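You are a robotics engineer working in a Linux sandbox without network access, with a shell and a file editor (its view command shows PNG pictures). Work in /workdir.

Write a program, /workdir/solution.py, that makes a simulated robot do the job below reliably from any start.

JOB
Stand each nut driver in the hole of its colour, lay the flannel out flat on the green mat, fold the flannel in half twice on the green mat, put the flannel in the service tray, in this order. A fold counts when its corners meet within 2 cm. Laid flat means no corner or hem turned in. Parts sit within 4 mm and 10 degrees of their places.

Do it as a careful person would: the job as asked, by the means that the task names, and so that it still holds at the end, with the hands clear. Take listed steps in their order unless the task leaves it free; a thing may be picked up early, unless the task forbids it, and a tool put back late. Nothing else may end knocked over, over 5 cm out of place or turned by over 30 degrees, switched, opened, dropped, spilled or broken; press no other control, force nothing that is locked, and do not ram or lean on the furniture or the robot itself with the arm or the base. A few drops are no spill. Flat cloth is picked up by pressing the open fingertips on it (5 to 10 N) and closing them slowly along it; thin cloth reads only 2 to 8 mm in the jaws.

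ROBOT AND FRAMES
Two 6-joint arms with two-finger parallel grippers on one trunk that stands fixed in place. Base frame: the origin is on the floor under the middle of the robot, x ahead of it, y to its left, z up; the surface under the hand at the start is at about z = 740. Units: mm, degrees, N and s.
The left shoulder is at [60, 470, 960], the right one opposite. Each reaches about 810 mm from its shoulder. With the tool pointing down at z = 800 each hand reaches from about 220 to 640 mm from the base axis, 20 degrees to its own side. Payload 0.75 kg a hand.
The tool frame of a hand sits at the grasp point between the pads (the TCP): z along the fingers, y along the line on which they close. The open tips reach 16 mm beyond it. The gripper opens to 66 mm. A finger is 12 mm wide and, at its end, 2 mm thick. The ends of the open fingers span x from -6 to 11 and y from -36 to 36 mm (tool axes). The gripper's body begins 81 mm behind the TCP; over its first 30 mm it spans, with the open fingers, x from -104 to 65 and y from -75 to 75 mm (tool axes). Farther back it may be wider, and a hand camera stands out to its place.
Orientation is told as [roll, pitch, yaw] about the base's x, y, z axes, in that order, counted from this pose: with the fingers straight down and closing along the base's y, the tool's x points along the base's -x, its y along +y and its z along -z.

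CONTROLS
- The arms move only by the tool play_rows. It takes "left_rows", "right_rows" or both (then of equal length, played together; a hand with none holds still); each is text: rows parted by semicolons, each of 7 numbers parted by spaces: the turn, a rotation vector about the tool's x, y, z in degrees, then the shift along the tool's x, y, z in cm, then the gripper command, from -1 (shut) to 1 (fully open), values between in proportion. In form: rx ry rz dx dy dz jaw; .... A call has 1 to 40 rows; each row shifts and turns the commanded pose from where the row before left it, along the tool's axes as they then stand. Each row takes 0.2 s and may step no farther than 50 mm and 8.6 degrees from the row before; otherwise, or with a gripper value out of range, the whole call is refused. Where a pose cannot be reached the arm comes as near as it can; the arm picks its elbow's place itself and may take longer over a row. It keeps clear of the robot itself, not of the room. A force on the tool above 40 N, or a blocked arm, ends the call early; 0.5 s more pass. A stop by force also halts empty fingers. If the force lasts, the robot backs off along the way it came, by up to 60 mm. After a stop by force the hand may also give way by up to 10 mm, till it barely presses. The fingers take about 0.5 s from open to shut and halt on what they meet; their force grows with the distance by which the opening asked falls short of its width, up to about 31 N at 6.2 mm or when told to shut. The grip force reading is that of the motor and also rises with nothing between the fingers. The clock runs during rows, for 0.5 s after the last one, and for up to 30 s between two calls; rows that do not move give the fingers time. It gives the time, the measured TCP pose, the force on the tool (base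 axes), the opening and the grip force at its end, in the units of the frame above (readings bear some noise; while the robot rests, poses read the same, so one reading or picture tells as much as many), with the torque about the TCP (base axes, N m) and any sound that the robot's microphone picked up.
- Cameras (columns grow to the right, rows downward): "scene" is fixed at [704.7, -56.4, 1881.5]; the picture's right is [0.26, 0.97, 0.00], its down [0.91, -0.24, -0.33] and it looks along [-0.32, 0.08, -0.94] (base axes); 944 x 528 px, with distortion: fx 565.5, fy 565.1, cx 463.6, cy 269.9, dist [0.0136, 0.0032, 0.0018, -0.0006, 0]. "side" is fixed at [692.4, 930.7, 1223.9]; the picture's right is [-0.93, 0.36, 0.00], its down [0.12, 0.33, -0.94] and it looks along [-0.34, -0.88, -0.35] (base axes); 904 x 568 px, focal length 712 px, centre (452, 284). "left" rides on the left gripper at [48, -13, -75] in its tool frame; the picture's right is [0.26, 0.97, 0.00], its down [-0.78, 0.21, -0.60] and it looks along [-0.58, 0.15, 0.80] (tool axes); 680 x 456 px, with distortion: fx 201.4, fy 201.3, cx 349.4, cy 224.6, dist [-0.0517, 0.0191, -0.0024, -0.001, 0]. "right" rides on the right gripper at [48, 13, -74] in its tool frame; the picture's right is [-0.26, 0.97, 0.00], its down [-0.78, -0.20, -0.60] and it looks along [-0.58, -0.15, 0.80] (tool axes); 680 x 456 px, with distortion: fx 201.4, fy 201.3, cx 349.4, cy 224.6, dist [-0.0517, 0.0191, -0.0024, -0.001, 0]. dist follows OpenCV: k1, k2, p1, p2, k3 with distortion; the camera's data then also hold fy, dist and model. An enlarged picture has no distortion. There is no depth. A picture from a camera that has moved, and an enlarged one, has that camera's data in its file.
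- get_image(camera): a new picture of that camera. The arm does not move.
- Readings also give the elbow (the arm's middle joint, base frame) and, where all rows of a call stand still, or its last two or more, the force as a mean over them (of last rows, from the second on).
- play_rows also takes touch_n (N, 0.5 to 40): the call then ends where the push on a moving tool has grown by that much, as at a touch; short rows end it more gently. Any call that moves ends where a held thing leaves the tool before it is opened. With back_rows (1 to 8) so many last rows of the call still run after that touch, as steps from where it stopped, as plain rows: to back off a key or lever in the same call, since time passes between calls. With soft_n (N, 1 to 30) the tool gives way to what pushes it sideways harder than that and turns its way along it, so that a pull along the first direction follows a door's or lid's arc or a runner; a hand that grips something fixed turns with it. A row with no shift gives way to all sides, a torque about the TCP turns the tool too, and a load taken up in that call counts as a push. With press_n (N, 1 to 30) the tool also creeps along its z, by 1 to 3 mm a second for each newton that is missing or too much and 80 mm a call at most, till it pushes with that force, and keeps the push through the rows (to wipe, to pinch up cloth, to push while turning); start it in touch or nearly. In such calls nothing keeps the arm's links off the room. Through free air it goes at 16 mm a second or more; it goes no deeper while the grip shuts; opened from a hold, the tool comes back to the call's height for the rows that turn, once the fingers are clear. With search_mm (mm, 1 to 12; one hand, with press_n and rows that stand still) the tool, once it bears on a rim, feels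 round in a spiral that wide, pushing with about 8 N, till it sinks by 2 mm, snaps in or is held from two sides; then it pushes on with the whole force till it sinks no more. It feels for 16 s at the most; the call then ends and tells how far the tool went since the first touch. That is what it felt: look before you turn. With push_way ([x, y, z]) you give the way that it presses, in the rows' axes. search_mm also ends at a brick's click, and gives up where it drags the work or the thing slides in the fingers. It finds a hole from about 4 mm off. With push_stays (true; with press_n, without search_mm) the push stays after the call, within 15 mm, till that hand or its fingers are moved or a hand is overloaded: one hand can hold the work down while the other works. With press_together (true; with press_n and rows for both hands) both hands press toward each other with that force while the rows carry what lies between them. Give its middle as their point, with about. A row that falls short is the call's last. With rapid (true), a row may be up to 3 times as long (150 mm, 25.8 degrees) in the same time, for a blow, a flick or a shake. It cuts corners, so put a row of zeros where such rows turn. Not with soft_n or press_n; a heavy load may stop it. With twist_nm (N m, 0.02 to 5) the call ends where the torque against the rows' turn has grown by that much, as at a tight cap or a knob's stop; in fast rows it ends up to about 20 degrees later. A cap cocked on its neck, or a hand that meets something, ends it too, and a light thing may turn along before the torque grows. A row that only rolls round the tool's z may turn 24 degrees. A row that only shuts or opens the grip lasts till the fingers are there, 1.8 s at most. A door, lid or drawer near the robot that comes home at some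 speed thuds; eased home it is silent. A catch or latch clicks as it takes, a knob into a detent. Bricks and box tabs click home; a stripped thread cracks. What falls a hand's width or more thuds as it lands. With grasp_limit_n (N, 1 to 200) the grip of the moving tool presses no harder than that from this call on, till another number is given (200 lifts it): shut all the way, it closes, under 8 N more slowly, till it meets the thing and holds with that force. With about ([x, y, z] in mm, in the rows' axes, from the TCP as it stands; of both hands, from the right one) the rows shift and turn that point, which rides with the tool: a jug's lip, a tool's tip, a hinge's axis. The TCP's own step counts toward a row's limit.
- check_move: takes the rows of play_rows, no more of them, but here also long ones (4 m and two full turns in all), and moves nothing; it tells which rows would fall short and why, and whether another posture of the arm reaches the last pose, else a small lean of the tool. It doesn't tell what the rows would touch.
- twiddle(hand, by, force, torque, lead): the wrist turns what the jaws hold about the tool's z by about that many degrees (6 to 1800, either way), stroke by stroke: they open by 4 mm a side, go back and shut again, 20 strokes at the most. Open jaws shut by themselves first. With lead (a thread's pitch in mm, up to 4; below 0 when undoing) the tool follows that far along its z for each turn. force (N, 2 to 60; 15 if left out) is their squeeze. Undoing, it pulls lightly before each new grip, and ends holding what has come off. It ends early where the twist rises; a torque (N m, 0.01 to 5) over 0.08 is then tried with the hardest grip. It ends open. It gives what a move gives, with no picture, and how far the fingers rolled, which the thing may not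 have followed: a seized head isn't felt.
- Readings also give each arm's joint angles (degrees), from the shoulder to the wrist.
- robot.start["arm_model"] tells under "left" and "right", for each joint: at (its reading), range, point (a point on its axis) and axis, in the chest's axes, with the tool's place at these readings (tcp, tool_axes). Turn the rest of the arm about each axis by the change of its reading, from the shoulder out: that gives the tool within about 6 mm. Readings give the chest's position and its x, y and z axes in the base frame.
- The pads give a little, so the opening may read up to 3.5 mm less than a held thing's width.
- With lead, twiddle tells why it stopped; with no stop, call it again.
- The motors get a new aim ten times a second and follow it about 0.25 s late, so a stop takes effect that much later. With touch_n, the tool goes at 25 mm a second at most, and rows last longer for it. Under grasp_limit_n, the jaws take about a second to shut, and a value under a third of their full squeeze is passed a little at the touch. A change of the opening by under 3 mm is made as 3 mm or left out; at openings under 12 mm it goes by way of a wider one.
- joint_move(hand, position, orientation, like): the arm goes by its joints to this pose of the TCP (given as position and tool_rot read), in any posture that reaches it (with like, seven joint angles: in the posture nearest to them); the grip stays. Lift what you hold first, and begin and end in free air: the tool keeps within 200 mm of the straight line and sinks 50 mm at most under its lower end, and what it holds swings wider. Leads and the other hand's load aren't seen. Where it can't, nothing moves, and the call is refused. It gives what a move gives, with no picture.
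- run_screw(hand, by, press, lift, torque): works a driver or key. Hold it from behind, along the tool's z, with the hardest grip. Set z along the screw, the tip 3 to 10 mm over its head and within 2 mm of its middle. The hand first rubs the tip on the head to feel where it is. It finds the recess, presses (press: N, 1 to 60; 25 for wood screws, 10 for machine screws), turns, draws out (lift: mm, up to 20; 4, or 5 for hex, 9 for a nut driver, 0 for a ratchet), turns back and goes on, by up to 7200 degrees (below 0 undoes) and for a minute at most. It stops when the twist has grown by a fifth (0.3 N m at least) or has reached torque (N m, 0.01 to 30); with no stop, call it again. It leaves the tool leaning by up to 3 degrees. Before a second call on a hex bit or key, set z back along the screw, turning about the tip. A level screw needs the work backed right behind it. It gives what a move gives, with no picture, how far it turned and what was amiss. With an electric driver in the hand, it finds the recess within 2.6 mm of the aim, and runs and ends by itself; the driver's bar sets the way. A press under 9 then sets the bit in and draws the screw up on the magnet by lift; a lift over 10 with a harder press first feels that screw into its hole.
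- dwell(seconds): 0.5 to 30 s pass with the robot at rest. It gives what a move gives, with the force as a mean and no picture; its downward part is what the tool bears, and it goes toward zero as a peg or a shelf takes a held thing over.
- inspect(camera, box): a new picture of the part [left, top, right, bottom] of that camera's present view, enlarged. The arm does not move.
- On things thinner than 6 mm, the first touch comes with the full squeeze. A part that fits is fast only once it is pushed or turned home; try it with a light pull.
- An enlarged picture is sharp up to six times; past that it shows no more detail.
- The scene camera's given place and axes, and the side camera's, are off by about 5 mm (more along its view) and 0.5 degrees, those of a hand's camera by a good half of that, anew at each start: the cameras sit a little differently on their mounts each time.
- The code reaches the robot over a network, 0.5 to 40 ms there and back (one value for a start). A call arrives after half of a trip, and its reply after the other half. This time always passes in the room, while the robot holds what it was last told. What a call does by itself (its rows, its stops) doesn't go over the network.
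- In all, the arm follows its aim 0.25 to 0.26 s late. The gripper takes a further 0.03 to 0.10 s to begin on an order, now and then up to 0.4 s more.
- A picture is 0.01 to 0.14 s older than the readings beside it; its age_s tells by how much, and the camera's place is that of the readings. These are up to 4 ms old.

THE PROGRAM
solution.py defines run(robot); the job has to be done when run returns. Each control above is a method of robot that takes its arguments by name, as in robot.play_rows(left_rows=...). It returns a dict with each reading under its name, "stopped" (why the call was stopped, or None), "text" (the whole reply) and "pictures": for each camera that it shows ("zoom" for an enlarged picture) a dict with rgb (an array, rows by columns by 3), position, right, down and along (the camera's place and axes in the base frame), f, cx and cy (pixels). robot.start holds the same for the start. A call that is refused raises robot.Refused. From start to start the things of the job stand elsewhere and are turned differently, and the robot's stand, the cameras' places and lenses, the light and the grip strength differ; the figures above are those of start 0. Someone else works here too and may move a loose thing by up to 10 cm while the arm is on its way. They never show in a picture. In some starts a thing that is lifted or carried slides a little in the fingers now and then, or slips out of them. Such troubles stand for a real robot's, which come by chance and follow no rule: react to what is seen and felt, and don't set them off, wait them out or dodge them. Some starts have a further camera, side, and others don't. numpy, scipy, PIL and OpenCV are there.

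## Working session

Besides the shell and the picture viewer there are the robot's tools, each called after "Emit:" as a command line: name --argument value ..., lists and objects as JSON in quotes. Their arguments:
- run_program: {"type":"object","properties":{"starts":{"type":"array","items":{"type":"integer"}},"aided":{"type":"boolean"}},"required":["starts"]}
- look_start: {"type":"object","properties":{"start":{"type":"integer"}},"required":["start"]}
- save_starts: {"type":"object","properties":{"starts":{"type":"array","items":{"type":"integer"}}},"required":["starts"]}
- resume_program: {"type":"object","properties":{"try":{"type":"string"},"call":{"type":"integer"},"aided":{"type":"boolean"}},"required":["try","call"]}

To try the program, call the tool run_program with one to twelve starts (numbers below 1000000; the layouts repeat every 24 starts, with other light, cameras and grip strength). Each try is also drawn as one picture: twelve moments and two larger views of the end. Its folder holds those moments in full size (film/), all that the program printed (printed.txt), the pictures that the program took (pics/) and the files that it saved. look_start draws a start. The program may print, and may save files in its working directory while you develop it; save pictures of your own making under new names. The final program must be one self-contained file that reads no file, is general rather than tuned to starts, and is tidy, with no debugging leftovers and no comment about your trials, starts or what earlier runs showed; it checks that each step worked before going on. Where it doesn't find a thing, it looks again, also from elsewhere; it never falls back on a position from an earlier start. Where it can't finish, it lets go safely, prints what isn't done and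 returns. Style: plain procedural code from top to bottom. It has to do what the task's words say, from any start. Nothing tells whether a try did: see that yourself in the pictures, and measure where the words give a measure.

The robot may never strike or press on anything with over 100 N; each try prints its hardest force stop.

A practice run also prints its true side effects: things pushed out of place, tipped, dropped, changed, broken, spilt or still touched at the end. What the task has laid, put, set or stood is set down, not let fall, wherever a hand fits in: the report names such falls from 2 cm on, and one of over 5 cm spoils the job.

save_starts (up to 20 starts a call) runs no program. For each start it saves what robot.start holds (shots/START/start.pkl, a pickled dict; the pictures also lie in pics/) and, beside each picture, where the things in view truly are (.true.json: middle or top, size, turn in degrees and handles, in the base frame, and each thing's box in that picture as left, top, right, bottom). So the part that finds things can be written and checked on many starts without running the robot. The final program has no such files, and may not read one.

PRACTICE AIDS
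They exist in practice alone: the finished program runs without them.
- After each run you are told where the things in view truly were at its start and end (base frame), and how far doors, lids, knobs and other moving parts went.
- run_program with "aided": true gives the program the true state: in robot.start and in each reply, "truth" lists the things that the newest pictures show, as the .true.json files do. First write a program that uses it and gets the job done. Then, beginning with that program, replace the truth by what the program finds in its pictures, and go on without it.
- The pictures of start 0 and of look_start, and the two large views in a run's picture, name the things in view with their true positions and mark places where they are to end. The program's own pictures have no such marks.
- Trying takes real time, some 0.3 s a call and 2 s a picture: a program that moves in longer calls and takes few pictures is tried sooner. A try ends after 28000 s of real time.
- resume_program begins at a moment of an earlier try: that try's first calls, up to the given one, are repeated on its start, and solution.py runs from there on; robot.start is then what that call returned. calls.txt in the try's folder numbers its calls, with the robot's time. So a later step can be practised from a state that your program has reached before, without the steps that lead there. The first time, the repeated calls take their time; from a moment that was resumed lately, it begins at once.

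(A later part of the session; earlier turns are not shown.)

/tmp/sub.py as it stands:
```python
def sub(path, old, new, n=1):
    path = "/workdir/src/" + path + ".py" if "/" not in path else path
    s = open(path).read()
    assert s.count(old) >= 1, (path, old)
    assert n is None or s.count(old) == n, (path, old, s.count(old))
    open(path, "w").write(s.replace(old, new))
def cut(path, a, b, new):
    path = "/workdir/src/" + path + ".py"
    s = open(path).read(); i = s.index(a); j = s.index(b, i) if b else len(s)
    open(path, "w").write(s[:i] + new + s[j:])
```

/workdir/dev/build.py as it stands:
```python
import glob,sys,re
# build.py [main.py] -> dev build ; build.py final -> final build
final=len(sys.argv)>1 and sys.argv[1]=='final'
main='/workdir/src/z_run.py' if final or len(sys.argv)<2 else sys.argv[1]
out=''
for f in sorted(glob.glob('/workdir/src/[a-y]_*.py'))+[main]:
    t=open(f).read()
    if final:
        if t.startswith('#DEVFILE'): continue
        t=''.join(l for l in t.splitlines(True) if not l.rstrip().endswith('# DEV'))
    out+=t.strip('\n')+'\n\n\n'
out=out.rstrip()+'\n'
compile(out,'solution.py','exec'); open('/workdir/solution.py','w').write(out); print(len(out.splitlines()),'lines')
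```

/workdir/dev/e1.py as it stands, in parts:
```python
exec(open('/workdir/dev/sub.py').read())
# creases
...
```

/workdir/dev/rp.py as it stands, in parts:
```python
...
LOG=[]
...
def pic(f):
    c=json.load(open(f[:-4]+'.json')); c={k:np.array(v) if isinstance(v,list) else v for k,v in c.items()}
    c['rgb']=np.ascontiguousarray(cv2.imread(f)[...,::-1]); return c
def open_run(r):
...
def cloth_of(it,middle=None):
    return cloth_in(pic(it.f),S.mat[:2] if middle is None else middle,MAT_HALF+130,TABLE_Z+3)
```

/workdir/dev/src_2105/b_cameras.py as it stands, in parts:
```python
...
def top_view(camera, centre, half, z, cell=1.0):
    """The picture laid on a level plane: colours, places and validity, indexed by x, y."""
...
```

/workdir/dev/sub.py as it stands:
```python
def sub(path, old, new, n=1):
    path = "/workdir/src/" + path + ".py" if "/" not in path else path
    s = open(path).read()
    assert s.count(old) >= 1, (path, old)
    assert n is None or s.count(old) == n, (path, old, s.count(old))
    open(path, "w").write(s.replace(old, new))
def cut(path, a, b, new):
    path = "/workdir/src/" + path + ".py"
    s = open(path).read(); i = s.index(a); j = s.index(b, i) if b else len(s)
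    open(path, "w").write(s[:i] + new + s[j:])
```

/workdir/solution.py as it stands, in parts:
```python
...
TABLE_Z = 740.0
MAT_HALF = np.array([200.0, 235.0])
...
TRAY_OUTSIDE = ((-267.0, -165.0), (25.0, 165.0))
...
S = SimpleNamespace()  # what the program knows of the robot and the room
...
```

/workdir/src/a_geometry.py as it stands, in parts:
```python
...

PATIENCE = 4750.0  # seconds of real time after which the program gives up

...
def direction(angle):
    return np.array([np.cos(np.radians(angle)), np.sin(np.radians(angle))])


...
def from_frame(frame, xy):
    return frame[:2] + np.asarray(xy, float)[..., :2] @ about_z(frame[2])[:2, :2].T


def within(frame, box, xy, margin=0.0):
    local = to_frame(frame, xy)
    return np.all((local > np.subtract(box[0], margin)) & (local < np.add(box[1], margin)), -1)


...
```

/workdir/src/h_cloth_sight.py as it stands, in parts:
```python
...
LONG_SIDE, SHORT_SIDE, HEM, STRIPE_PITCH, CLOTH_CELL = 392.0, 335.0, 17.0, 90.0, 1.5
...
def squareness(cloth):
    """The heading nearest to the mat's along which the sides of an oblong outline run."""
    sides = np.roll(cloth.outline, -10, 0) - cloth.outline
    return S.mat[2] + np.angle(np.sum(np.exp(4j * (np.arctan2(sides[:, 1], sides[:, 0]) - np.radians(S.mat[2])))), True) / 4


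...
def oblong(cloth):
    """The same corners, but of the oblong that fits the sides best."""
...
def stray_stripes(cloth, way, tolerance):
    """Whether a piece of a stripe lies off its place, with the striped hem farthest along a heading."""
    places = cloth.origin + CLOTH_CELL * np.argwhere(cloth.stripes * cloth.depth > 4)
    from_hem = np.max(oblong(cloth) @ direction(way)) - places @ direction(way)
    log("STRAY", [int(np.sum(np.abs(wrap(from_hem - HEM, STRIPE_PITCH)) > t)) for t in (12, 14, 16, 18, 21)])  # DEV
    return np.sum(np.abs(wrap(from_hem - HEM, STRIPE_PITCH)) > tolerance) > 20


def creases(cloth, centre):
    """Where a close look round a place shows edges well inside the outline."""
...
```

Emit:
run_program --starts '[230,212,213,215,216,217,218,219,220,221,222,223]'

```text
start 230: the program ran to its end; ended at 2001 s after 1149 calls; force stops 0; side effects: none; picture: runs/109_start230/film.png
truly, at the start (base frame, mm): service tray middle [363.0, 432.0, 769.0], turned -90.0 degrees; red nut driver middle [344.0, 363.0, 756.0], turned -90.0 degrees; orange nut driver middle [343.0, 547.0, 756.0], turned -90.0 degrees; yellow nut driver middle [343.0, 317.0, 756.0], turned -90.0 degrees; green nut driver middle [343.0, 455.0, 756.0], turned -90.0 degrees; blue nut driver middle [344.0, 501.0, 756.0], turned -90.0 degrees; black nut driver middle [343.0, 409.0, 756.0], turned -90.0 degrees; flannel middle [311.0, 74.0, 761.0], its own corners [[391.0, 57.0, 741.0], [316.0, -38.0, 742.0], [217.0, -1.0, 741.0], [365.0, 175.0, 741.0]], 20% lying open; green mat top [390.0, 22.0, 740.0], turned -90.0 degrees; service tray top [342.0, 432.0, 746.0], turned -90.0 degrees
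truly, at the end (base frame, mm): service tray middle [363.0, 432.0, 769.0], turned -90.0 degrees; red nut driver middle [482.0, 564.0, 813.0], turned 90.0 degrees; orange nut driver middle [483.0, 511.0, 813.0], turned 108.0 degrees; yellow nut driver middle [484.0, 457.0, 813.0], turned 76.0 degrees; green nut driver middle [484.0, 405.0, 813.0], turned 95.0 degrees; blue nut driver middle [484.0, 355.0, 813.0], turned 91.0 degrees; black nut driver middle [485.0, 301.0, 813.0], turned 91.0 degrees; flannel middle [352.0, 55.0, 758.0], its own corners [[271.0, 58.0, 741.0], [329.0, -34.0, 741.0], [388.0, -59.0, 751.0], [279.0, 194.0, 741.0]], 27% lying open; green mat top [390.0, 22.0, 740.0], turned -90.0 degrees; service tray top [342.0, 432.0, 746.0], turned -90.0 degrees; folded blue work t-shirt middle [414.0, 771.0, 769.0], turned -89.0 degrees; folded blue work t-shirt middle [431.0, 776.0, 749.0], turned -91.0 degrees
At 810 s: the corners of a fold do not meet; trying again.
At 1465 s: the corners of a fold do not meet; trying again.
At 1969 s: the corners of a fold do not meet; trying again.
Not done: putting the flannel in the tray (too many attempts have failed).

start 212: the program ran to its end; ended at 1757 s after 1026 calls; force stops 0; side effects: none; picture: runs/109_start212/film.png
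truly, at the start (base frame, mm): service tray middle [413.0, 132.0, 769.0], turned -90.0 degrees; red nut driver middle [393.0, 63.0, 756.0], turned -90.0 degrees; orange nut driver middle [393.0, 247.0, 756.0], turned -90.0 degrees; yellow nut driver middle [393.0, 17.0, 756.0], turned -90.0 degrees; green nut driver middle [393.0, 155.0, 756.0], turned -90.0 degrees; blue nut driver middle [394.0, 201.0, 756.0], turned -90.0 degrees; black nut driver middle [393.0, 109.0, 756.0], turned -90.0 degrees; flannel middle [436.0, -191.0, 760.0], its own corners [[512.0, -189.0, 749.0], [458.0, -301.0, 748.0], [345.0, -271.0, 741.0], [474.0, -127.0, 742.0]], 18% lying open; green mat top [440.0, -278.0, 740.0], turned -90.0 degrees; service tray top [392.0, 132.0, 746.0], turned -90.0 degrees
truly, at the end (base frame, mm): service tray middle [413.0, 132.0, 769.0], turned -90.0 degrees; red nut driver middle [533.0, 263.0, 813.0], turned 89.0 degrees; orange nut driver middle [533.0, 210.0, 813.0], turned 92.0 degrees; yellow nut driver middle [533.0, 156.0, 813.0], turned 91.0 degrees; green nut driver middle [533.0, 108.0, 813.0], turned 91.0 degrees; blue nut driver middle [533.0, 53.0, 813.0], turned 89.0 degrees; black nut driver middle [532.0, 1.0, 813.0], turned 84.0 degrees; flannel middle [386.0, 128.0, 749.0], its own corners [[305.0, 33.0, 749.0], [310.0, 35.0, 749.0], [304.0, 33.0, 747.0], [323.0, 65.0, 774.0]], 26% lying open; green mat top [440.0, -278.0, 740.0], turned -90.0 degrees; service tray top [392.0, 132.0, 746.0], turned -90.0 degrees; folded blue work t-shirt middle [463.0, 471.0, 769.0], turned -89.0 degrees; folded blue work t-shirt middle [480.0, 476.0, 749.0], turned -91.0 degrees
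At 958 s: the corners of a fold do not meet; trying again.
Done.

start 213: the program ran to its end; ended at 921 s after 523 calls; force stops 0; side effects: none; picture: runs/109_start213/film.png
truly, at the start (base frame, mm): service tray middle [413.0, 182.0, 769.0], turned -90.0 degrees; red nut driver middle [394.0, 113.0, 756.0], turned -90.0 degrees; orange nut driver middle [393.0, 297.0, 756.0], turned -90.0 degrees; yellow nut driver middle [393.0, 67.0, 756.0], turned -90.0 degrees; green nut driver middle [393.0, 205.0, 756.0], turned -90.0 degrees; blue nut driver middle [394.0, 251.0, 756.0], turned -90.0 degrees; black nut driver middle [393.0, 159.0, 756.0], turned -90.0 degrees; flannel middle [446.0, -203.0, 763.0], its own corners [[523.0, -193.0, 748.0], [476.0, -307.0, 742.0], [398.0, -306.0, 741.0], [486.0, -78.0, 741.0]], 19% lying open; green mat top [440.0, -228.0, 740.0], turned -90.0 degrees; service tray top [392.0, 182.0, 746.0], turned -90.0 degrees
truly, at the end (base frame, mm): service tray middle [413.0, 180.0, 769.0], turned -90.0 degrees; red nut driver middle [533.0, 312.0, 813.0], turned 91.0 degrees; orange nut driver middle [534.0, 259.0, 813.0], turned 92.0 degrees; yellow nut driver middle [533.0, 205.0, 813.0], turned 102.0 degrees; green nut driver middle [534.0, 154.0, 813.0], turned 90.0 degrees; blue nut driver middle [534.0, 102.0, 813.0], turned 93.0 degrees; black nut driver middle [534.0, 52.0, 813.0], turned 90.0 degrees; flannel middle [384.0, 181.0, 749.0], its own corners [[298.0, 88.0, 749.0], [304.0, 86.0, 750.0], [302.0, 92.0, 755.0], [301.0, 89.0, 747.0]], 26% lying open; green mat top [440.0, -228.0, 740.0], turned -90.0 degrees; service tray top [392.0, 180.0, 746.0], turned -90.0 degrees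; folded blue work t-shirt middle [464.0, 521.0, 769.0], turned -89.0 degrees; folded blue work t-shirt middle [481.0, 526.0, 749.0], turned -91.0 degrees
Done.

start 215: the program ran to its end; ended at 788 s after 463 calls; force stops 0; side effects: none; picture: runs/109_start215/film.png
truly, at the start (base frame, mm): service tray middle [413.0, 182.0, 769.0], turned -90.0 degrees; red nut driver middle [394.0, 113.0, 756.0], turned -90.0 degrees; orange nut driver middle [393.0, 297.0, 756.0], turned -90.0 degrees; yellow nut driver middle [393.0, 67.0, 756.0], turned -90.0 degrees; green nut driver middle [393.0, 205.0, 756.0], turned -90.0 degrees; blue nut driver middle [394.0, 251.0, 756.0], turned -90.0 degrees; black nut driver middle [393.0, 159.0, 756.0], turned -90.0 degrees; flannel middle [444.0, -155.0, 766.0], its own corners [[521.0, -141.0, 747.0], [491.0, -263.0, 741.0], [372.0, -263.0, 741.0], [485.0, -5.0, 741.0]], 21% lying open; green mat top [440.0, -228.0, 740.0], turned -90.0 degrees; service tray top [392.0, 182.0, 746.0], turned -90.0 degrees
truly, at the end (base frame, mm): service tray middle [413.0, 182.0, 769.0], turned -90.0 degrees; red nut driver middle [533.0, 313.0, 813.0], turned 92.0 degrees; orange nut driver middle [533.0, 259.0, 813.0], turned 91.0 degrees; yellow nut driver middle [532.0, 207.0, 813.0], turned 91.0 degrees; green nut driver middle [535.0, 155.0, 813.0], turned 90.0 degrees; blue nut driver middle [532.0, 104.0, 813.0], turned 90.0 degrees; black nut driver middle [533.0, 53.0, 813.0], turned 90.0 degrees; flannel middle [384.0, 175.0, 749.0], its own corners [[301.0, 81.0, 749.0], [302.0, 82.0, 750.0], [300.0, 88.0, 751.0], [307.0, 81.0, 747.0]], 27% lying open; green mat top [440.0, -228.0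, 740.0], turned -90.0 degrees; service tray top [392.0, 182.0, 746.0], turned -90.0 degrees; folded blue work t-shirt middle [464.0, 521.0, 769.0], turned -89.0 degrees; folded blue work t-shirt middle [481.0, 526.0, 749.0], turned -91.0 degrees
Done.

start 216: the program ran to its end; ended at 1127 s after 640 calls; force stops 0; side effects: none; picture: runs/109_start216/film.png
truly, at the start (base frame, mm): service tray middle [413.0, 282.0, 769.0], turned -90.0 degrees; red nut driver middle [394.0, 213.0, 756.0], turned -90.0 degrees; orange nut driver middle [393.0, 397.0, 756.0], turned -90.0 degrees; yellow nut driver middle [393.0, 167.0, 756.0], turned -90.0 degrees; green nut driver middle [393.0, 305.0, 756.0], turned -90.0 degrees; blue nut driver middle [394.0, 351.0, 756.0], turned -90.0 degrees; black nut driver middle [393.0, 259.0, 756.0], turned -90.0 degrees; flannel middle [411.0, -125.0, 763.0], its own corners [[483.0, -145.0, 743.0], [396.0, -236.0, 744.0], [305.0, -164.0, 741.0], [476.0, -35.0, 741.0]], 19% lying open; green mat top [440.0, -128.0, 740.0], turned -90.0 degrees; service tray top [392.0, 282.0, 746.0], turned -90.0 degrees
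truly, at the end (base frame, mm): service tray middle [413.0, 282.0, 769.0], turned -90.0 degrees; red nut driver middle [534.0, 411.0, 813.0], turned 95.0 degrees; orange nut driver middle [533.0, 361.0, 813.0], turned 102.0 degrees; yellow nut driver middle [533.0, 307.0, 813.0], turned 97.0 degrees; green nut driver middle [532.0, 255.0, 813.0], turned 88.0 degrees; blue nut driver middle [535.0, 204.0, 813.0], turned 90.0 degrees; black nut driver middle [533.0, 152.0, 813.0], turned 40.0 degrees; flannel middle [383.0, 280.0, 749.0], its own corners [[297.0, 186.0, 749.0], [308.0, 183.0, 752.0], [303.0, 193.0, 752.0], [297.0, 186.0, 747.0]], 27% lying open; green mat top [440.0, -128.0, 740.0], turned -90.0 degrees; service tray top [392.0, 282.0, 746.0], turned -90.0 degrees; folded blue work t-shirt middle [464.0, 621.0, 769.0], turned -89.0 degrees; folded blue work t-shirt middle [481.0, 626.0, 749.0], turned -91.0 degrees
At 631 s: a corner is turned back at the second fold; trying again.
Done.

start 217: the program ran to its end; ended at 1260 s after 711 calls; force stops 0; side effects: none; picture: runs/109_start217/film.png
truly, at the start (base frame, mm): service tray middle [463.0, 232.0, 769.0], turned -90.0 degrees; red nut driver middle [444.0, 163.0, 756.0], turned -90.0 degrees; orange nut driver middle [443.0, 347.0, 756.0], turned -90.0 degrees; yellow nut driver middle [443.0, 117.0, 756.0], turned -90.0 degrees; green nut driver middle [443.0, 255.0, 756.0], turned -90.0 degrees; blue nut driver middle [444.0, 301.0, 756.0], turned -90.0 degrees; black nut driver middle [443.0, 209.0, 756.0], turned -90.0 degrees; flannel middle [410.0, -200.0, 761.0], its own corners [[486.0, -192.0, 750.0], [431.0, -313.0, 745.0], [331.0, -288.0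, 741.0], [440.0, -108.0, 741.0]], 19% lying open; green mat top [490.0, -178.0, 740.0], turned -90.0 degrees; service tray top [442.0, 232.0, 746.0], turned -90.0 degrees
truly, at the end (base frame, mm): service tray middle [463.0, 232.0, 769.0], turned -90.0 degrees; red nut driver middle [583.0, 361.0, 813.0], turned 90.0 degrees; orange nut driver middle [584.0, 309.0, 813.0], turned 90.0 degrees; yellow nut driver middle [583.0, 258.0, 813.0], turned 91.0 degrees; green nut driver middle [584.0, 206.0, 813.0], turned 91.0 degrees; blue nut driver middle [583.0, 155.0, 813.0], turned 92.0 degrees; black nut driver middle [584.0, 103.0, 813.0], turned 92.0 degrees; flannel middle [435.0, 232.0, 749.0], its own corners [[355.0, 134.0, 747.0], [363.0, 155.0, 769.0], [355.0, 137.0, 750.0], [356.0, 135.0, 749.0]], 26% lying open; green mat top [490.0, -178.0, 740.0], turned -90.0 degrees; service tray top [442.0, 232.0, 746.0], turned -90.0 degrees; folded blue work t-shirt middle [514.0, 571.0, 769.0], turned -89.0 degrees; folded blue work t-shirt middle [531.0, 576.0, 749.0], turned -91.0 degrees
At 646 s: the corners of a fold do not meet; trying again.
Not done: putting the flannel in the tray (the flannel is not to be seen).

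start 218: the program ran to its end; ended at 1024 s after 596 calls; force stops 0; side effects: none; picture: runs/109_start218/film.png
truly, at the start (base frame, mm): service tray middle [413.0, 82.0, 769.0], turned -90.0 degrees; red nut driver middle [394.0, 13.0, 756.0], turned -90.0 degrees; orange nut driver middle [393.0, 197.0, 756.0], turned -90.0 degrees; yellow nut driver middle [393.0, -33.0, 756.0], turned -90.0 degrees; green nut driver middle [393.0, 105.0, 756.0], turned -90.0 degrees; blue nut driver middle [394.0, 151.0, 756.0], turned -90.0 degrees; black nut driver middle [393.0, 59.0, 756.0], turned -90.0 degrees; flannel middle [466.0, -285.0, 764.0], its own corners [[543.0, -294.0, 741.0], [452.0, -400.0, 742.0], [355.0, -336.0, 741.0], [515.0, -232.0, 742.0]], 19% lying open; green mat top [440.0, -328.0, 740.0], turned -90.0 degrees; service tray top [392.0, 82.0, 746.0], turned -90.0 degrees
truly, at the end (base frame, mm): service tray middle [413.0, 82.0, 769.0], turned -90.0 degrees; red nut driver middle [536.0, 210.0, 813.0], turned 90.0 degrees; orange nut driver middle [536.0, 158.0, 813.0], turned 89.0 degrees; yellow nut driver middle [533.0, 108.0, 813.0], turned 90.0 degrees; green nut driver middle [534.0, 55.0, 813.0], turned 37.0 degrees; blue nut driver middle [534.0, 5.0, 813.0], turned 85.0 degrees; black nut driver middle [534.0, -49.0, 813.0], turned 65.0 degrees; flannel middle [384.0, 79.0, 750.0], its own corners [[307.0, -16.0, 747.0], [297.0, -4.0, 755.0], [300.0, -15.0, 754.0], [304.0, -16.0, 749.0]], 27% lying open; green mat top [440.0, -328.0, 740.0], turned -90.0 degrees; service tray top [392.0, 82.0, 746.0], turned -90.0 degrees; folded blue work t-shirt middle [464.0, 421.0, 769.0], turned -89.0 degrees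; folded blue work t-shirt middle [481.0, 426.0, 749.0], turned -91.0 degrees
Done.

start 219: the program ran to its end; ended at 837 s after 452 calls; force stops 0; side effects: none; picture: runs/109_start219/film.png
truly, at the start (base frame, mm): service tray middle [463.0, 332.0, 769.0], turned -90.0 degrees; red nut driver middle [444.0, 263.0, 756.0], turned -90.0 degrees; orange nut driver middle [443.0, 447.0, 756.0], turned -90.0 degrees; yellow nut driver middle [443.0, 217.0, 756.0], turned -90.0 degrees; green nut driver middle [443.0, 355.0, 756.0], turned -90.0 degrees; blue nut driver middle [444.0, 401.0, 756.0], turned -90.0 degrees; black nut driver middle [443.0, 309.0, 756.0], turned -90.0 degrees; flannel middle [478.0, -79.0, 763.0], its own corners [[552.0, -91.0, 741.0], [474.0, -187.0, 743.0], [370.0, -134.0, 741.0], [547.0, 18.0, 741.0]], 20% lying open; green mat top [490.0, -78.0, 740.0], turned -90.0 degrees; service tray top [442.0, 332.0, 746.0], turned -90.0 degrees
truly, at the end (base frame, mm): service tray middle [463.0, 332.0, 769.0], turned -90.0 degrees; red nut driver middle [583.0, 465.0, 813.0], turned 80.0 degrees; orange nut driver middle [583.0, 410.0, 813.0], turned 95.0 degrees; yellow nut driver middle [584.0, 358.0, 813.0], turned 119.0 degrees; green nut driver middle [582.0, 307.0, 813.0], turned 96.0 degrees; blue nut driver middle [583.0, 254.0, 813.0], turned 91.0 degrees; black nut driver middle [584.0, 202.0, 813.0], turned 98.0 degrees; flannel middle [439.0, 332.0, 749.0], its own corners [[360.0, 234.0, 749.0], [361.0, 237.0, 750.0], [357.0, 249.0, 757.0], [360.0, 234.0, 747.0]], 26% lying open; green mat top [490.0, -78.0, 740.0], turned -90.0 degrees; service tray top [442.0, 332.0, 746.0], turned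 -90.0 degrees; folded blue work t-shirt middle [514.0, 671.0, 769.0], turned -89.0 degrees; folded blue work t-shirt middle [531.0, 676.0, 749.0], turned -91.0 degrees
Done.

start 220: the program ran to its end; ended at 2114 s after 1167 calls; force stops 0; side effects: none; picture: runs/109_start220/film.png
truly, at the start (base frame, mm): service tray middle [463.0, 332.0, 769.0], turned -90.0 degrees; red nut driver middle [444.0, 263.0, 756.0], turned -90.0 degrees; orange nut driver middle [443.0, 447.0, 756.0], turned -90.0 degrees; yellow nut driver middle [443.0, 217.0, 756.0], turned -90.0 degrees; green nut driver middle [443.0, 355.0, 756.0], turned -90.0 degrees; blue nut driver middle [444.0, 401.0, 756.0], turned -90.0 degrees; black nut driver middle [443.0, 309.0, 756.0], turned -90.0 degrees; flannel middle [479.0, -73.0, 763.0], its own corners [[553.0, -80.0, 750.0], [492.0, -187.0, 745.0], [387.0, -140.0, 741.0], [514.0, -8.0, 741.0]], 17% lying open; green mat top [490.0, -78.0, 740.0], turned -90.0 degrees; service tray top [442.0, 332.0, 746.0], turned -90.0 degrees
truly, at the end (base frame, mm): service tray middle [463.0, 331.0, 769.0], turned -90.0 degrees; red nut driver middle [585.0, 461.0, 813.0], turned 101.0 degrees; orange nut driver middle [585.0, 410.0, 813.0], turned 96.0 degrees; yellow nut driver middle [585.0, 357.0, 813.0], turned 90.0 degrees; green nut driver middle [583.0, 306.0, 813.0], turned 96.0 degrees; blue nut driver middle [583.0, 254.0, 813.0], turned 101.0 degrees; black nut driver middle [584.0, 201.0, 813.0], turned 92.0 degrees; flannel middle [486.0, -79.0, 741.0], its own corners [[652.0, 117.0, 751.0], [634.0, -271.0, 756.0], [317.0, -275.0, 745.0], [335.0, 106.0, 752.0]], 99% lying open; green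 mat top [490.0, -78.0, 740.0], turned -90.0 degrees; service tray top [442.0, 331.0, 746.0], turned -90.0 degrees; folded blue work t-shirt middle [514.0, 671.0, 769.0], turned -89.0 degrees; folded blue work t-shirt middle [531.0, 676.0, 749.0], turned -91.0 degrees
At 1157 s: the corners of a fold do not meet; trying again.
At 1782 s: the corners of a fold do not meet; trying again.
Not done: laying the flannel flat and folding it; putting the flannel in the tray (too many attempts have failed).

start 221: the program ran to its end; ended at 861 s after 494 calls; force stops 0; side effects: none; picture: runs/109_start221/film.png
truly, at the start (base frame, mm): service tray middle [513.0, 232.0, 769.0], turned -90.0 degrees; red nut driver middle [494.0, 163.0, 756.0], turned -90.0 degrees; orange nut driver middle [493.0, 347.0, 756.0], turned -90.0 degrees; yellow nut driver middle [493.0, 117.0, 756.0], turned -90.0 degrees; green nut driver middle [493.0, 255.0, 756.0], turned -90.0 degrees; blue nut driver middle [494.0, 301.0, 756.0], turned -90.0 degrees; black nut driver middle [493.0, 209.0, 756.0], turned -90.0 degrees; flannel middle [542.0, -197.0, 764.0], its own corners [[618.0, -202.0, 741.0], [539.0, -300.0, 741.0], [455.0, -277.0, 743.0], [613.0, -91.0, 741.0]], 19% lying open; green mat top [540.0, -178.0, 740.0], turned -90.0 degrees; service tray top [492.0, 232.0, 746.0], turned -90.0 degrees
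truly, at the end (base frame, mm): service tray middle [513.0, 232.0, 769.0], turned -90.0 degrees; red nut driver middle [633.0, 362.0, 813.0], turned 91.0 degrees; orange nut driver middle [633.0, 309.0, 813.0], turned 90.0 degrees; yellow nut driver middle [632.0, 258.0, 813.0], turned 90.0 degrees; green nut driver middle [633.0, 206.0, 813.0], turned 89.0 degrees; blue nut driver middle [633.0, 154.0, 813.0], turned 89.0 degrees; black nut driver middle [633.0, 102.0, 813.0], turned 89.0 degrees; flannel middle [484.0, 232.0, 750.0], its own corners [[401.0, 137.0, 749.0], [409.0, 139.0, 751.0], [402.0, 148.0, 757.0], [409.0, 132.0, 748.0]], 26% lying open; green mat top [540.0, -178.0, 740.0], turned -90.0 degrees; service tray top [492.0, 232.0, 746.0], turned -90.0 degrees; folded blue work t-shirt middle [564.0, 571.0, 769.0], turned -89.0 degrees; folded blue work t-shirt middle [581.0, 576.0, 749.0], turned -91.0 degrees
Done.

start 222: the program ran to its end; ended at 916 s after 524 calls; force stops 0; side effects: none; picture: runs/109_start222/film.png
truly, at the start (base frame, mm): service tray middle [413.0, 182.0, 769.0], turned -90.0 degrees; red nut driver middle [393.0, 113.0, 756.0], turned -90.0 degrees; orange nut driver middle [393.0, 297.0, 756.0], turned -90.0 degrees; yellow nut driver middle [393.0, 67.0, 756.0], turned -90.0 degrees; green nut driver middle [393.0, 205.0, 756.0], turned -90.0 degrees; blue nut driver middle [394.0, 251.0, 756.0], turned -90.0 degrees; black nut driver middle [393.0, 159.0, 756.0], turned -90.0 degrees; flannel middle [441.0, -161.0, 761.0], its own corners [[517.0, -167.0, 753.0], [447.0, -267.0, 744.0], [343.0, -223.0, 741.0], [506.0, -54.0, 741.0]], 19% lying open; green mat top [440.0,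 -228.0, 740.0], turned -90.0 degrees; service tray top [392.0, 182.0, 746.0], turned -90.0 degrees
truly, at the end (base frame, mm): service tray middle [413.0, 182.0, 769.0], turned -90.0 degrees; red nut driver middle [533.0, 310.0, 813.0], turned 88.0 degrees; orange nut driver middle [533.0, 260.0, 813.0], turned 92.0 degrees; yellow nut driver middle [532.0, 206.0, 813.0], turned 90.0 degrees; green nut driver middle [532.0, 156.0, 813.0], turned 90.0 degrees; blue nut driver middle [532.0, 106.0, 813.0], turned 90.0 degrees; black nut driver middle [533.0, 53.0, 813.0], turned 90.0 degrees; flannel middle [388.0, 180.0, 750.0], its own corners [[302.0, 87.0, 747.0], [325.0, 88.0, 756.0], [306.0, 90.0, 752.0], [302.0, 90.0, 750.0]], 26% lying open; green mat top [440.0, -228.0, 740.0], turned -90.0 degrees; service tray top [392.0, 182.0, 746.0], turned -90.0 degrees; folded blue work t-shirt middle [463.0, 521.0, 769.0], turned -89.0 degrees; folded blue work t-shirt middle [480.0, 526.0, 749.0], turned -91.0 degrees
Done.

start 223: the program ran to its end; ended at 1682 s after 956 calls; force stops 0; side effects: none; picture: runs/109_start223/film.png
truly, at the start (base frame, mm): service tray middle [563.0, 232.0, 769.0], turned -90.0 degrees; red nut driver middle [544.0, 163.0, 756.0], turned -90.0 degrees; orange nut driver middle [543.0, 347.0, 756.0], turned -90.0 degrees; yellow nut driver middle [543.0, 117.0, 756.0], turned -90.0 degrees; green nut driver middle [543.0, 255.0, 756.0], turned -90.0 degrees; blue nut driver middle [544.0, 301.0, 756.0], turned -90.0 degrees; black nut driver middle [543.0, 209.0, 756.0], turned -90.0 degrees; flannel middle [482.0, -147.0, 761.0], its own corners [[569.0, -154.0, 754.0], [513.0, -261.0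, 742.0], [412.0, -246.0, 741.0], [516.0, -48.0, 741.0]], 21% lying open; green mat top [590.0, -178.0, 740.0], turned -90.0 degrees; service tray top [542.0, 232.0, 746.0], turned -90.0 degrees
truly, at the end (base frame, mm): service tray middle [563.0, 232.0, 769.0], turned -90.0 degrees; red nut driver middle [683.0, 362.0, 813.0], turned 99.0 degrees; orange nut driver middle [683.0, 311.0, 813.0], turned 162.0 degrees; yellow nut driver middle [686.0, 256.0, 813.0], turned 92.0 degrees; green nut driver middle [683.0, 207.0, 813.0], turned -142.0 degrees; blue nut driver middle [683.0, 154.0, 813.0], turned 90.0 degrees; black nut driver middle [684.0, 103.0, 813.0], turned 80.0 degrees; flannel middle [536.0, 239.0, 750.0], its own corners [[458.0, 148.0, 747.0], [459.0, 144.0, 753.0], [456.0, 144.0, 751.0], [459.0, 144.0, 748.0]], 26% lying open; green mat top [590.0, -178.0, 740.0], turned -90.0 degrees; service tray top [542.0, 232.0, 746.0], turned -90.0 degrees; folded blue work t-shirt middle [614.0, 571.0, 769.0], turned -89.0 degrees
At 652 s: a corner is turned back at the second fold; trying again.
At 1210 s: the corners of a fold do not meet; trying again.
Done.
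```

```bash
cd /workdir; python3 - <<'E'
import numpy as np
C={212:[[305,33,749],[310,35,749],[304,33,747],[323,65,774]],213:[[298,88,749],[304,86,750],[302,92,755],[301,89,747]],215:[[301,81,749],[302,82,750],[300,88,751],[307,81,747]],216:[[297,186,749],[308,183,752],[303,193,752],[297,186,747]],217:[[355,134,747],[363,155,769],[355,137,750],[356,135,749]],218:[[307,-16,747],[297,-4,755],[300,-15,754],[304,-16,749]],219:[[360,234,749],[361,237,750],[357,249,757],[360,234,747]],221:[[401,137,749],[409,139,751],[402,148,757],[409,132,748]],222:[[302,87,747],[325,88,756],[306,90,752],[302,90,750]],223:[[458,148,747],[459,144,753],[456,144,751],[459,144,748]]}
for k,c in C.items():
    c=np.array(c,float); print(k, '%.1f'%np.linalg.norm(c[:,None]-c,axis=-1).max())
import cv2,glob
ims=[]
for s in (212,217,222,213,219,221):
    f=sorted(glob.glob('runs/109_start%d/pics/*zoom*.*g'%s), key=lambda p:int(p.split('/')[-1].split('_')[0]))[-1]; print(f); ims.append(cv2.resize(cv2.imread(f),(760,440)))
cv2.imwrite('dev/v.jpg',np.vstack([np.hstack(ims[i:i+2]) for i in (0,2,4)]))
E
cat dev/rp.py; cat dev/t94.py; tail -5 runs/109_start217/calls.txt | cut -c1-200
```

```text
212 46.0
213 8.6
215 10.7
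216 12.4
217 31.4
218 17.5
219 18.3
221 19.6
222 24.7
223 7.3
runs/109_start212/pics/1088_zoom.png
runs/109_start217/pics/769_zoom.png
runs/109_start222/pics/576_zoom.png
runs/109_start213/pics/576_zoom.png
runs/109_start219/pics/503_zoom.png
runs/109_start221/pics/546_zoom.png
# helpers to look at the pictures of an unlogged run
exec(open('/workdir/dev/lib.py').read())
LOG=[]
def log(*a): LOG.append(a)
def pic(f):
    c=json.load(open(f[:-4]+'.json')); c={k:np.array(v) if isinstance(v,list) else v for k,v in c.items()}
    c['rgb']=np.ascontiguousarray(cv2.imread(f)[...,::-1]); return c
def open_run(r):
    d='/workdir/runs/%s_start%s/'%tuple(r.split('_')); cache=d+'idx.pkl'
    if not os.path.exists(cache):
        T={int(l.split()[0]):float(l.split()[1]) for l in open(d+'calls.txt') if l[0].isdigit()}
        sc=sorted(glob.glob(d+'pics/*_scene.png'))[1]; cam=pic(sc); mat=find_mat(cam); items=[]
        for f in sorted(glob.glob(d+'pics/*.json'),key=lambda f:int(os.path.basename(f).split('_')[0])):
            j=json.load(open(f)); n=int(os.path.basename(f).split('_')[0]); kind=os.path.basename(f)[:-5].split('_')[1]
            if kind=='zoom': kind='scenez' if length(np.array(j['position'])-cam['position'])<1 else 'handz'
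            items.append(SimpleNamespace(n=n,t=T.get(n,0),kind=kind,f=f[:-5]+'.png',focal=j['f']))
        pickle.dump((mat,items,{k:v for k,v in cam.items()}),open(cache,'wb'))
    S.mat,items,cam=pickle.load(open(cache,'rb')); S.tray=np.r_[from_frame(S.mat,[94,410]),S.mat[2]]; S.holes={}
    global camera_at
    camera_at=lambda *a: cam
    return items
def cloth_of(it,middle=None):
    return cloth_in(pic(it.f),S.mat[:2] if middle is None else middle,MAT_HALF+130,TABLE_Z+3)
exec(open('/workdir/dev/rp.py').read())
ims=[]; labs=[]
for r in sys.argv[1:]:
    items=[it for it in open_run('107_'+r) if it.kind=='scenez']
    fs=np.array([it.focal for it in items]); big=[i for i in range(1,len(items)) if fs[i]>1.8*np.median(fs) and fs[i-1]<=1.8*np.median(fs) and items[i].n>200]
    last=-999
    for i in big:
        if items[i].n-last<90: continue
        last=items[i].n
        # the picture before the long gap (release and combs)
        k=max(range(max(1,i-5),i),key=lambda k:(items[k].n-items[k-1].n>20)*1000-(i-k)+(items[k].n-items[k-1].n))
        for it in (items[k-1],items[k]):
            c=cloth_of(it); ims.append(top_view(pic(it.f),from_frame(S.mat,[-110,to_frame(S.mat,c.middle)[1]]),250,TABLE_Z+5,500/300)[0][30:230]); labs.append('%s %d'%(r,it.n))
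W=300; rows=[]
for k in range(0,len(ims),6):
    row=[]
    for im,l in zip(ims[k:k+6],labs[k:k+6]):
        im=np.ascontiguousarray(np.clip(im,0,255).astype(np.uint8)[:,:300]); cv2.putText(im,l,(3,195),0,.45,(255,255,255),1); row.append(im)
    rows.append(np.hstack(row+[np.zeros_like(row[0])]*(6-len(row))))
cv2.imwrite('/workdir/dev/v.jpg',np.vstack(rows)[...,::-1])
707 1254.2 s play_rows
708 1255.3 s play_rows
709 1256.1 s joint_move
710 1259.6 s play_rows
711 1259.6 s inspect
```

View /workdir/dev/v.jpg

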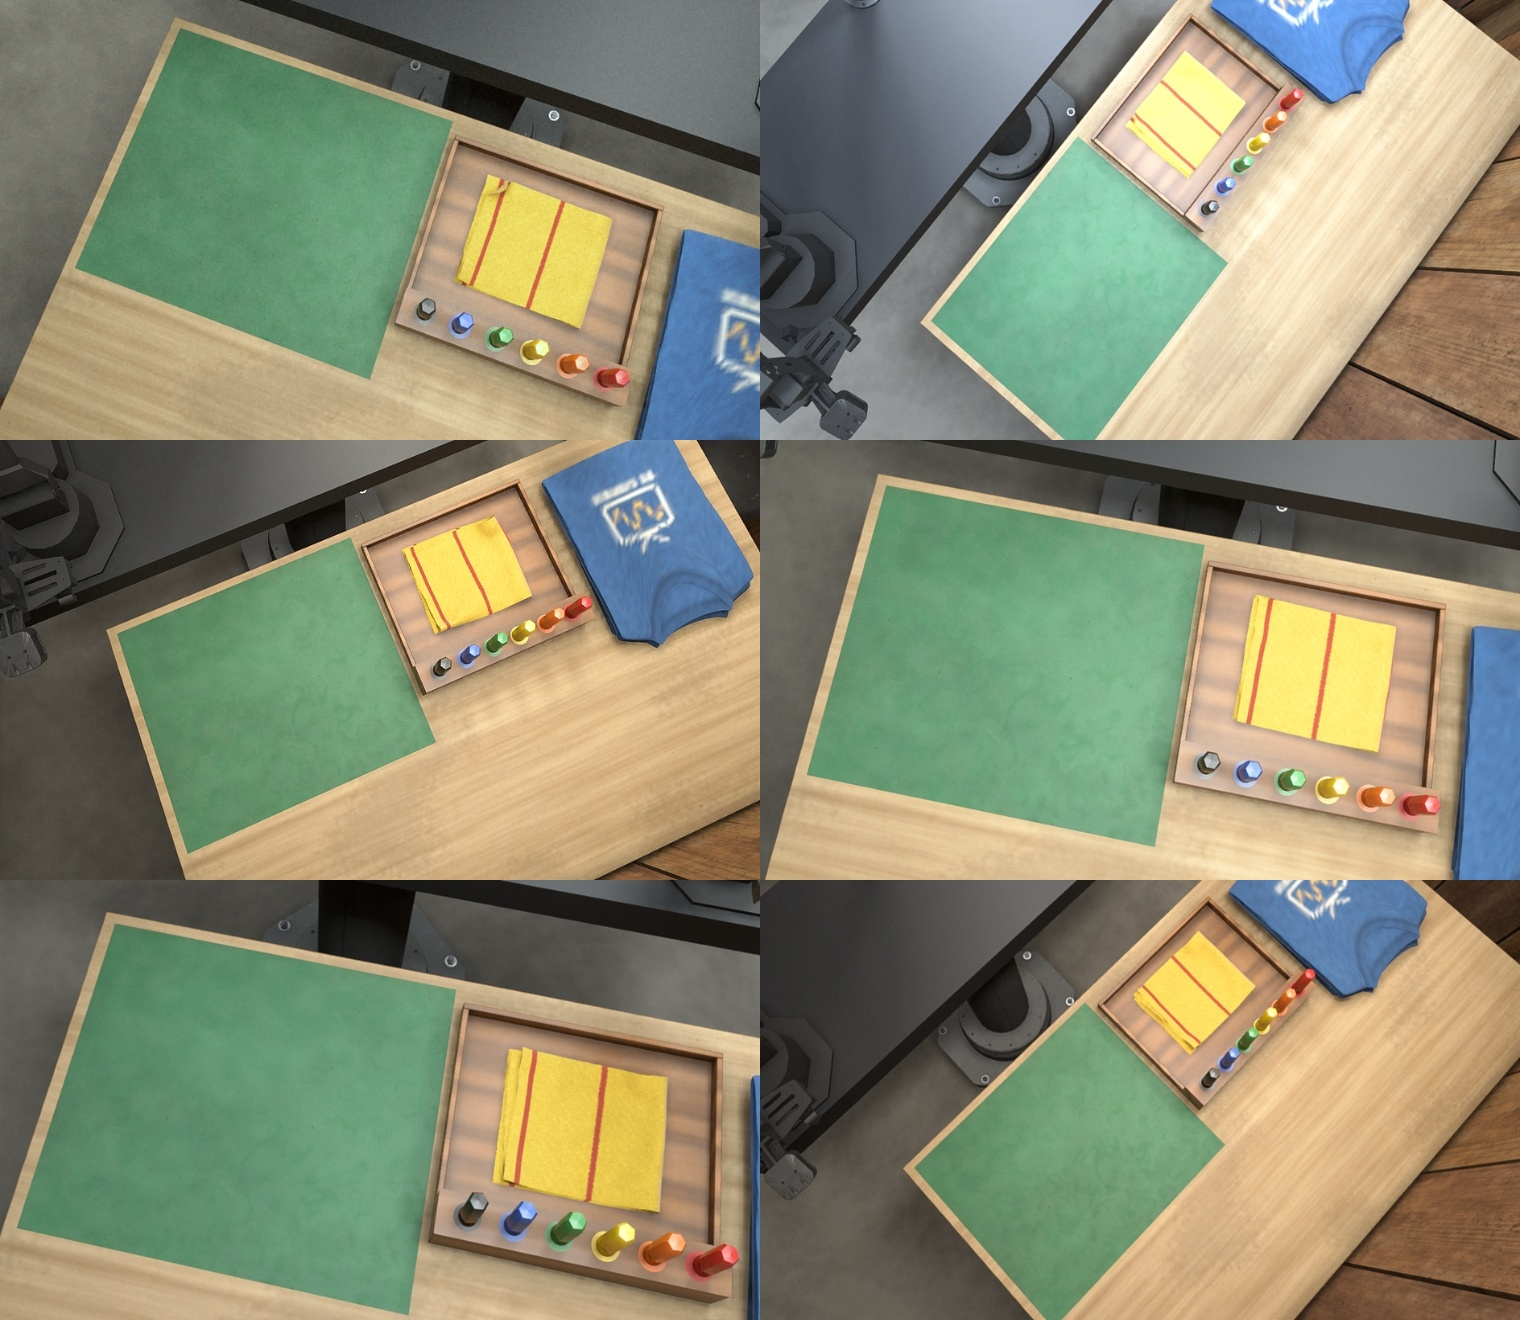

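```bash
cd /workdir; cat > dev/t97.py <<'E'
exec(open('/workdir/dev/rp.py').read())
ims=[]
for r in ['109_212','109_217','109_222','109_213','109_215','109_216','109_218','109_219','109_221','109_223','107_200','107_204','107_207','107_208','107_202','107_205','107_210']:
    it=[i for i in open_run(r) if i.kind=='scenez'][-1]; cam=pic(it.f); mid=from_frame(S.mat,[0,200])
    view,places,valid=top_view(cam,mid,MAT_HALF+130,TABLE_Z+3,CLOTH_CELL)
    w=(view[...,0]-view[...,2])/(view.sum(-1)+20); y=(view[...,1]-view[...,2])/(view.sum(-1)+20)
    top=valid&(y>=np.sort(y[valid])[-5000]); ring=valid&~within(S.tray,TRAY_OUTSIDE,places,12)&~within(S.mat,(-MAT_HALF,MAT_HALF),places,4)
    c=cloth_of(it,mid); out='%s cloth w %.3f y %.3f | table y99 %.3f sure %d'%(r,np.median(w[top]),np.median(y[top]),np.percentile(y[ring],99),((w>.18)&(y>.15)&valid).sum())
    if c is not None:
        way=squareness(c)-90; corner=oblong(c)[1]; take_close_up=lambda *a: cam
        LOG.clear(); stray_stripes(c,way,19); creases(c,corner+30*direction(squareness(c)+45))
        v,p,_=top_view(cam,corner+30*direction(squareness(c)+45),50,TABLE_Z+3,0.6); ims.append(np.clip(v,0,255).astype(np.uint8))
        out+=' share %.3f %s'%(c.share,LOG)
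    print(out,flush=True)
ims+=[np.zeros_like(ims[0])]*(-len(ims)%6)
cv2.imwrite('/workdir/dev/v.jpg',np.vstack([np.hstack(ims[i:i+6]) for i in range(0,len(ims),6)])[...,::-1])
E
timeout 60 python3 dev/t97.py; python3 - <<'E'
exec(open('/workdir/dev/sub.py').read())
sub('a_geometry',"PATIENCE = 4750.0","PATIENCE = 24000.0")
E
python3 dev/build.py final
```

```text
109_212 cloth w 0.249 y 0.215 | table y99 0.093 sure 14318 share 0.252 [('STRAY', [262, 72, 0, 0, 0]), ('CREASED', 58)]
109_217 cloth w 0.145 y 0.146 | table y99 0.058 sure 681
109_222 cloth w 0.265 y 0.215 | table y99 0.094 sure 15354 share 0.254 [('STRAY', [3, 0, 0, 0, 0]), ('CREASED', 0)]
109_213 cloth w 0.219 y 0.190 | table y99 0.089 sure 14142 share 0.256 [('STRAY', [0, 0, 0, 0, 0]), ('CREASED', 0)]
109_215 cloth w 0.269 y 0.215 | table y99 0.077 sure 15234 share 0.263 [('STRAY', [0, 0, 0, 0, 0]), ('CREASED', 0)]
109_216 cloth w 0.317 y 0.239 | table y99 0.096 sure 16349 share 0.261 [('STRAY', [5, 0, 0, 0, 0]), ('CREASED', 0)]
109_218 cloth w 0.259 y 0.215 | table y99 0.084 sure 15488 share 0.260 [('STRAY', [119, 36, 0, 0, 0]), ('CREASED', 0)]
109_219 cloth w 0.297 y 0.231 | table y99 0.084 sure 14946 share 0.262 [('STRAY', [548, 374, 104, 30, 0]), ('CREASED', 236)]
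109_221 cloth w 0.283 y 0.220 | table y99 0.090 sure 15335 share 0.260 [('STRAY', [451, 237, 62, 0, 0]), ('CREASED', 190)]
109_223 cloth w 0.315 y 0.238 | table y99 0.090 sure 14590 share 0.253 [('STRAY', [0, 0, 0, 0, 0]), ('CREASED', 0)]
107_200 cloth w 0.193 y 0.182 | table y99 0.076 sure 8364 share 0.244 [('STRAY', [0, 0, 0, 0, 0]), ('CREASED', 0)]
107_204 cloth w 0.226 y 0.205 | table y99 0.089 sure 15003 share 0.255 [('STRAY', [0, 0, 0, 0, 0]), ('CREASED', 0)]
107_207 cloth w 0.286 y 0.228 | table y99 0.084 sure 15043 share 0.264 [('STRAY', [698, 522, 330, 161, 11]), ('CREASED', 0)]
107_208 cloth w 0.189 y 0.172 | table y99 0.063 sure 5584 share 0.255 [('STRAY', [0, 0, 0, 0, 0]), ('CREASED', 0)]
107_202 cloth w 0.232 y 0.212 | table y99 0.075 sure 13772 share 0.251 [('STRAY', [0, 0, 0, 0, 0]), ('CREASED', 0)]
107_205 cloth w 0.324 y 0.238 | table y99 0.095 sure 15362 share 0.264 [('STRAY', [376, 147, 26, 0, 0]), ('CREASED', 0)]
107_210 cloth w 0.245 y 0.206 | table y99 0.079 sure 14218 share 0.261 [('STRAY', [771, 616, 360, 123, 12]), ('CREASED', 916)]
2646 lines
```

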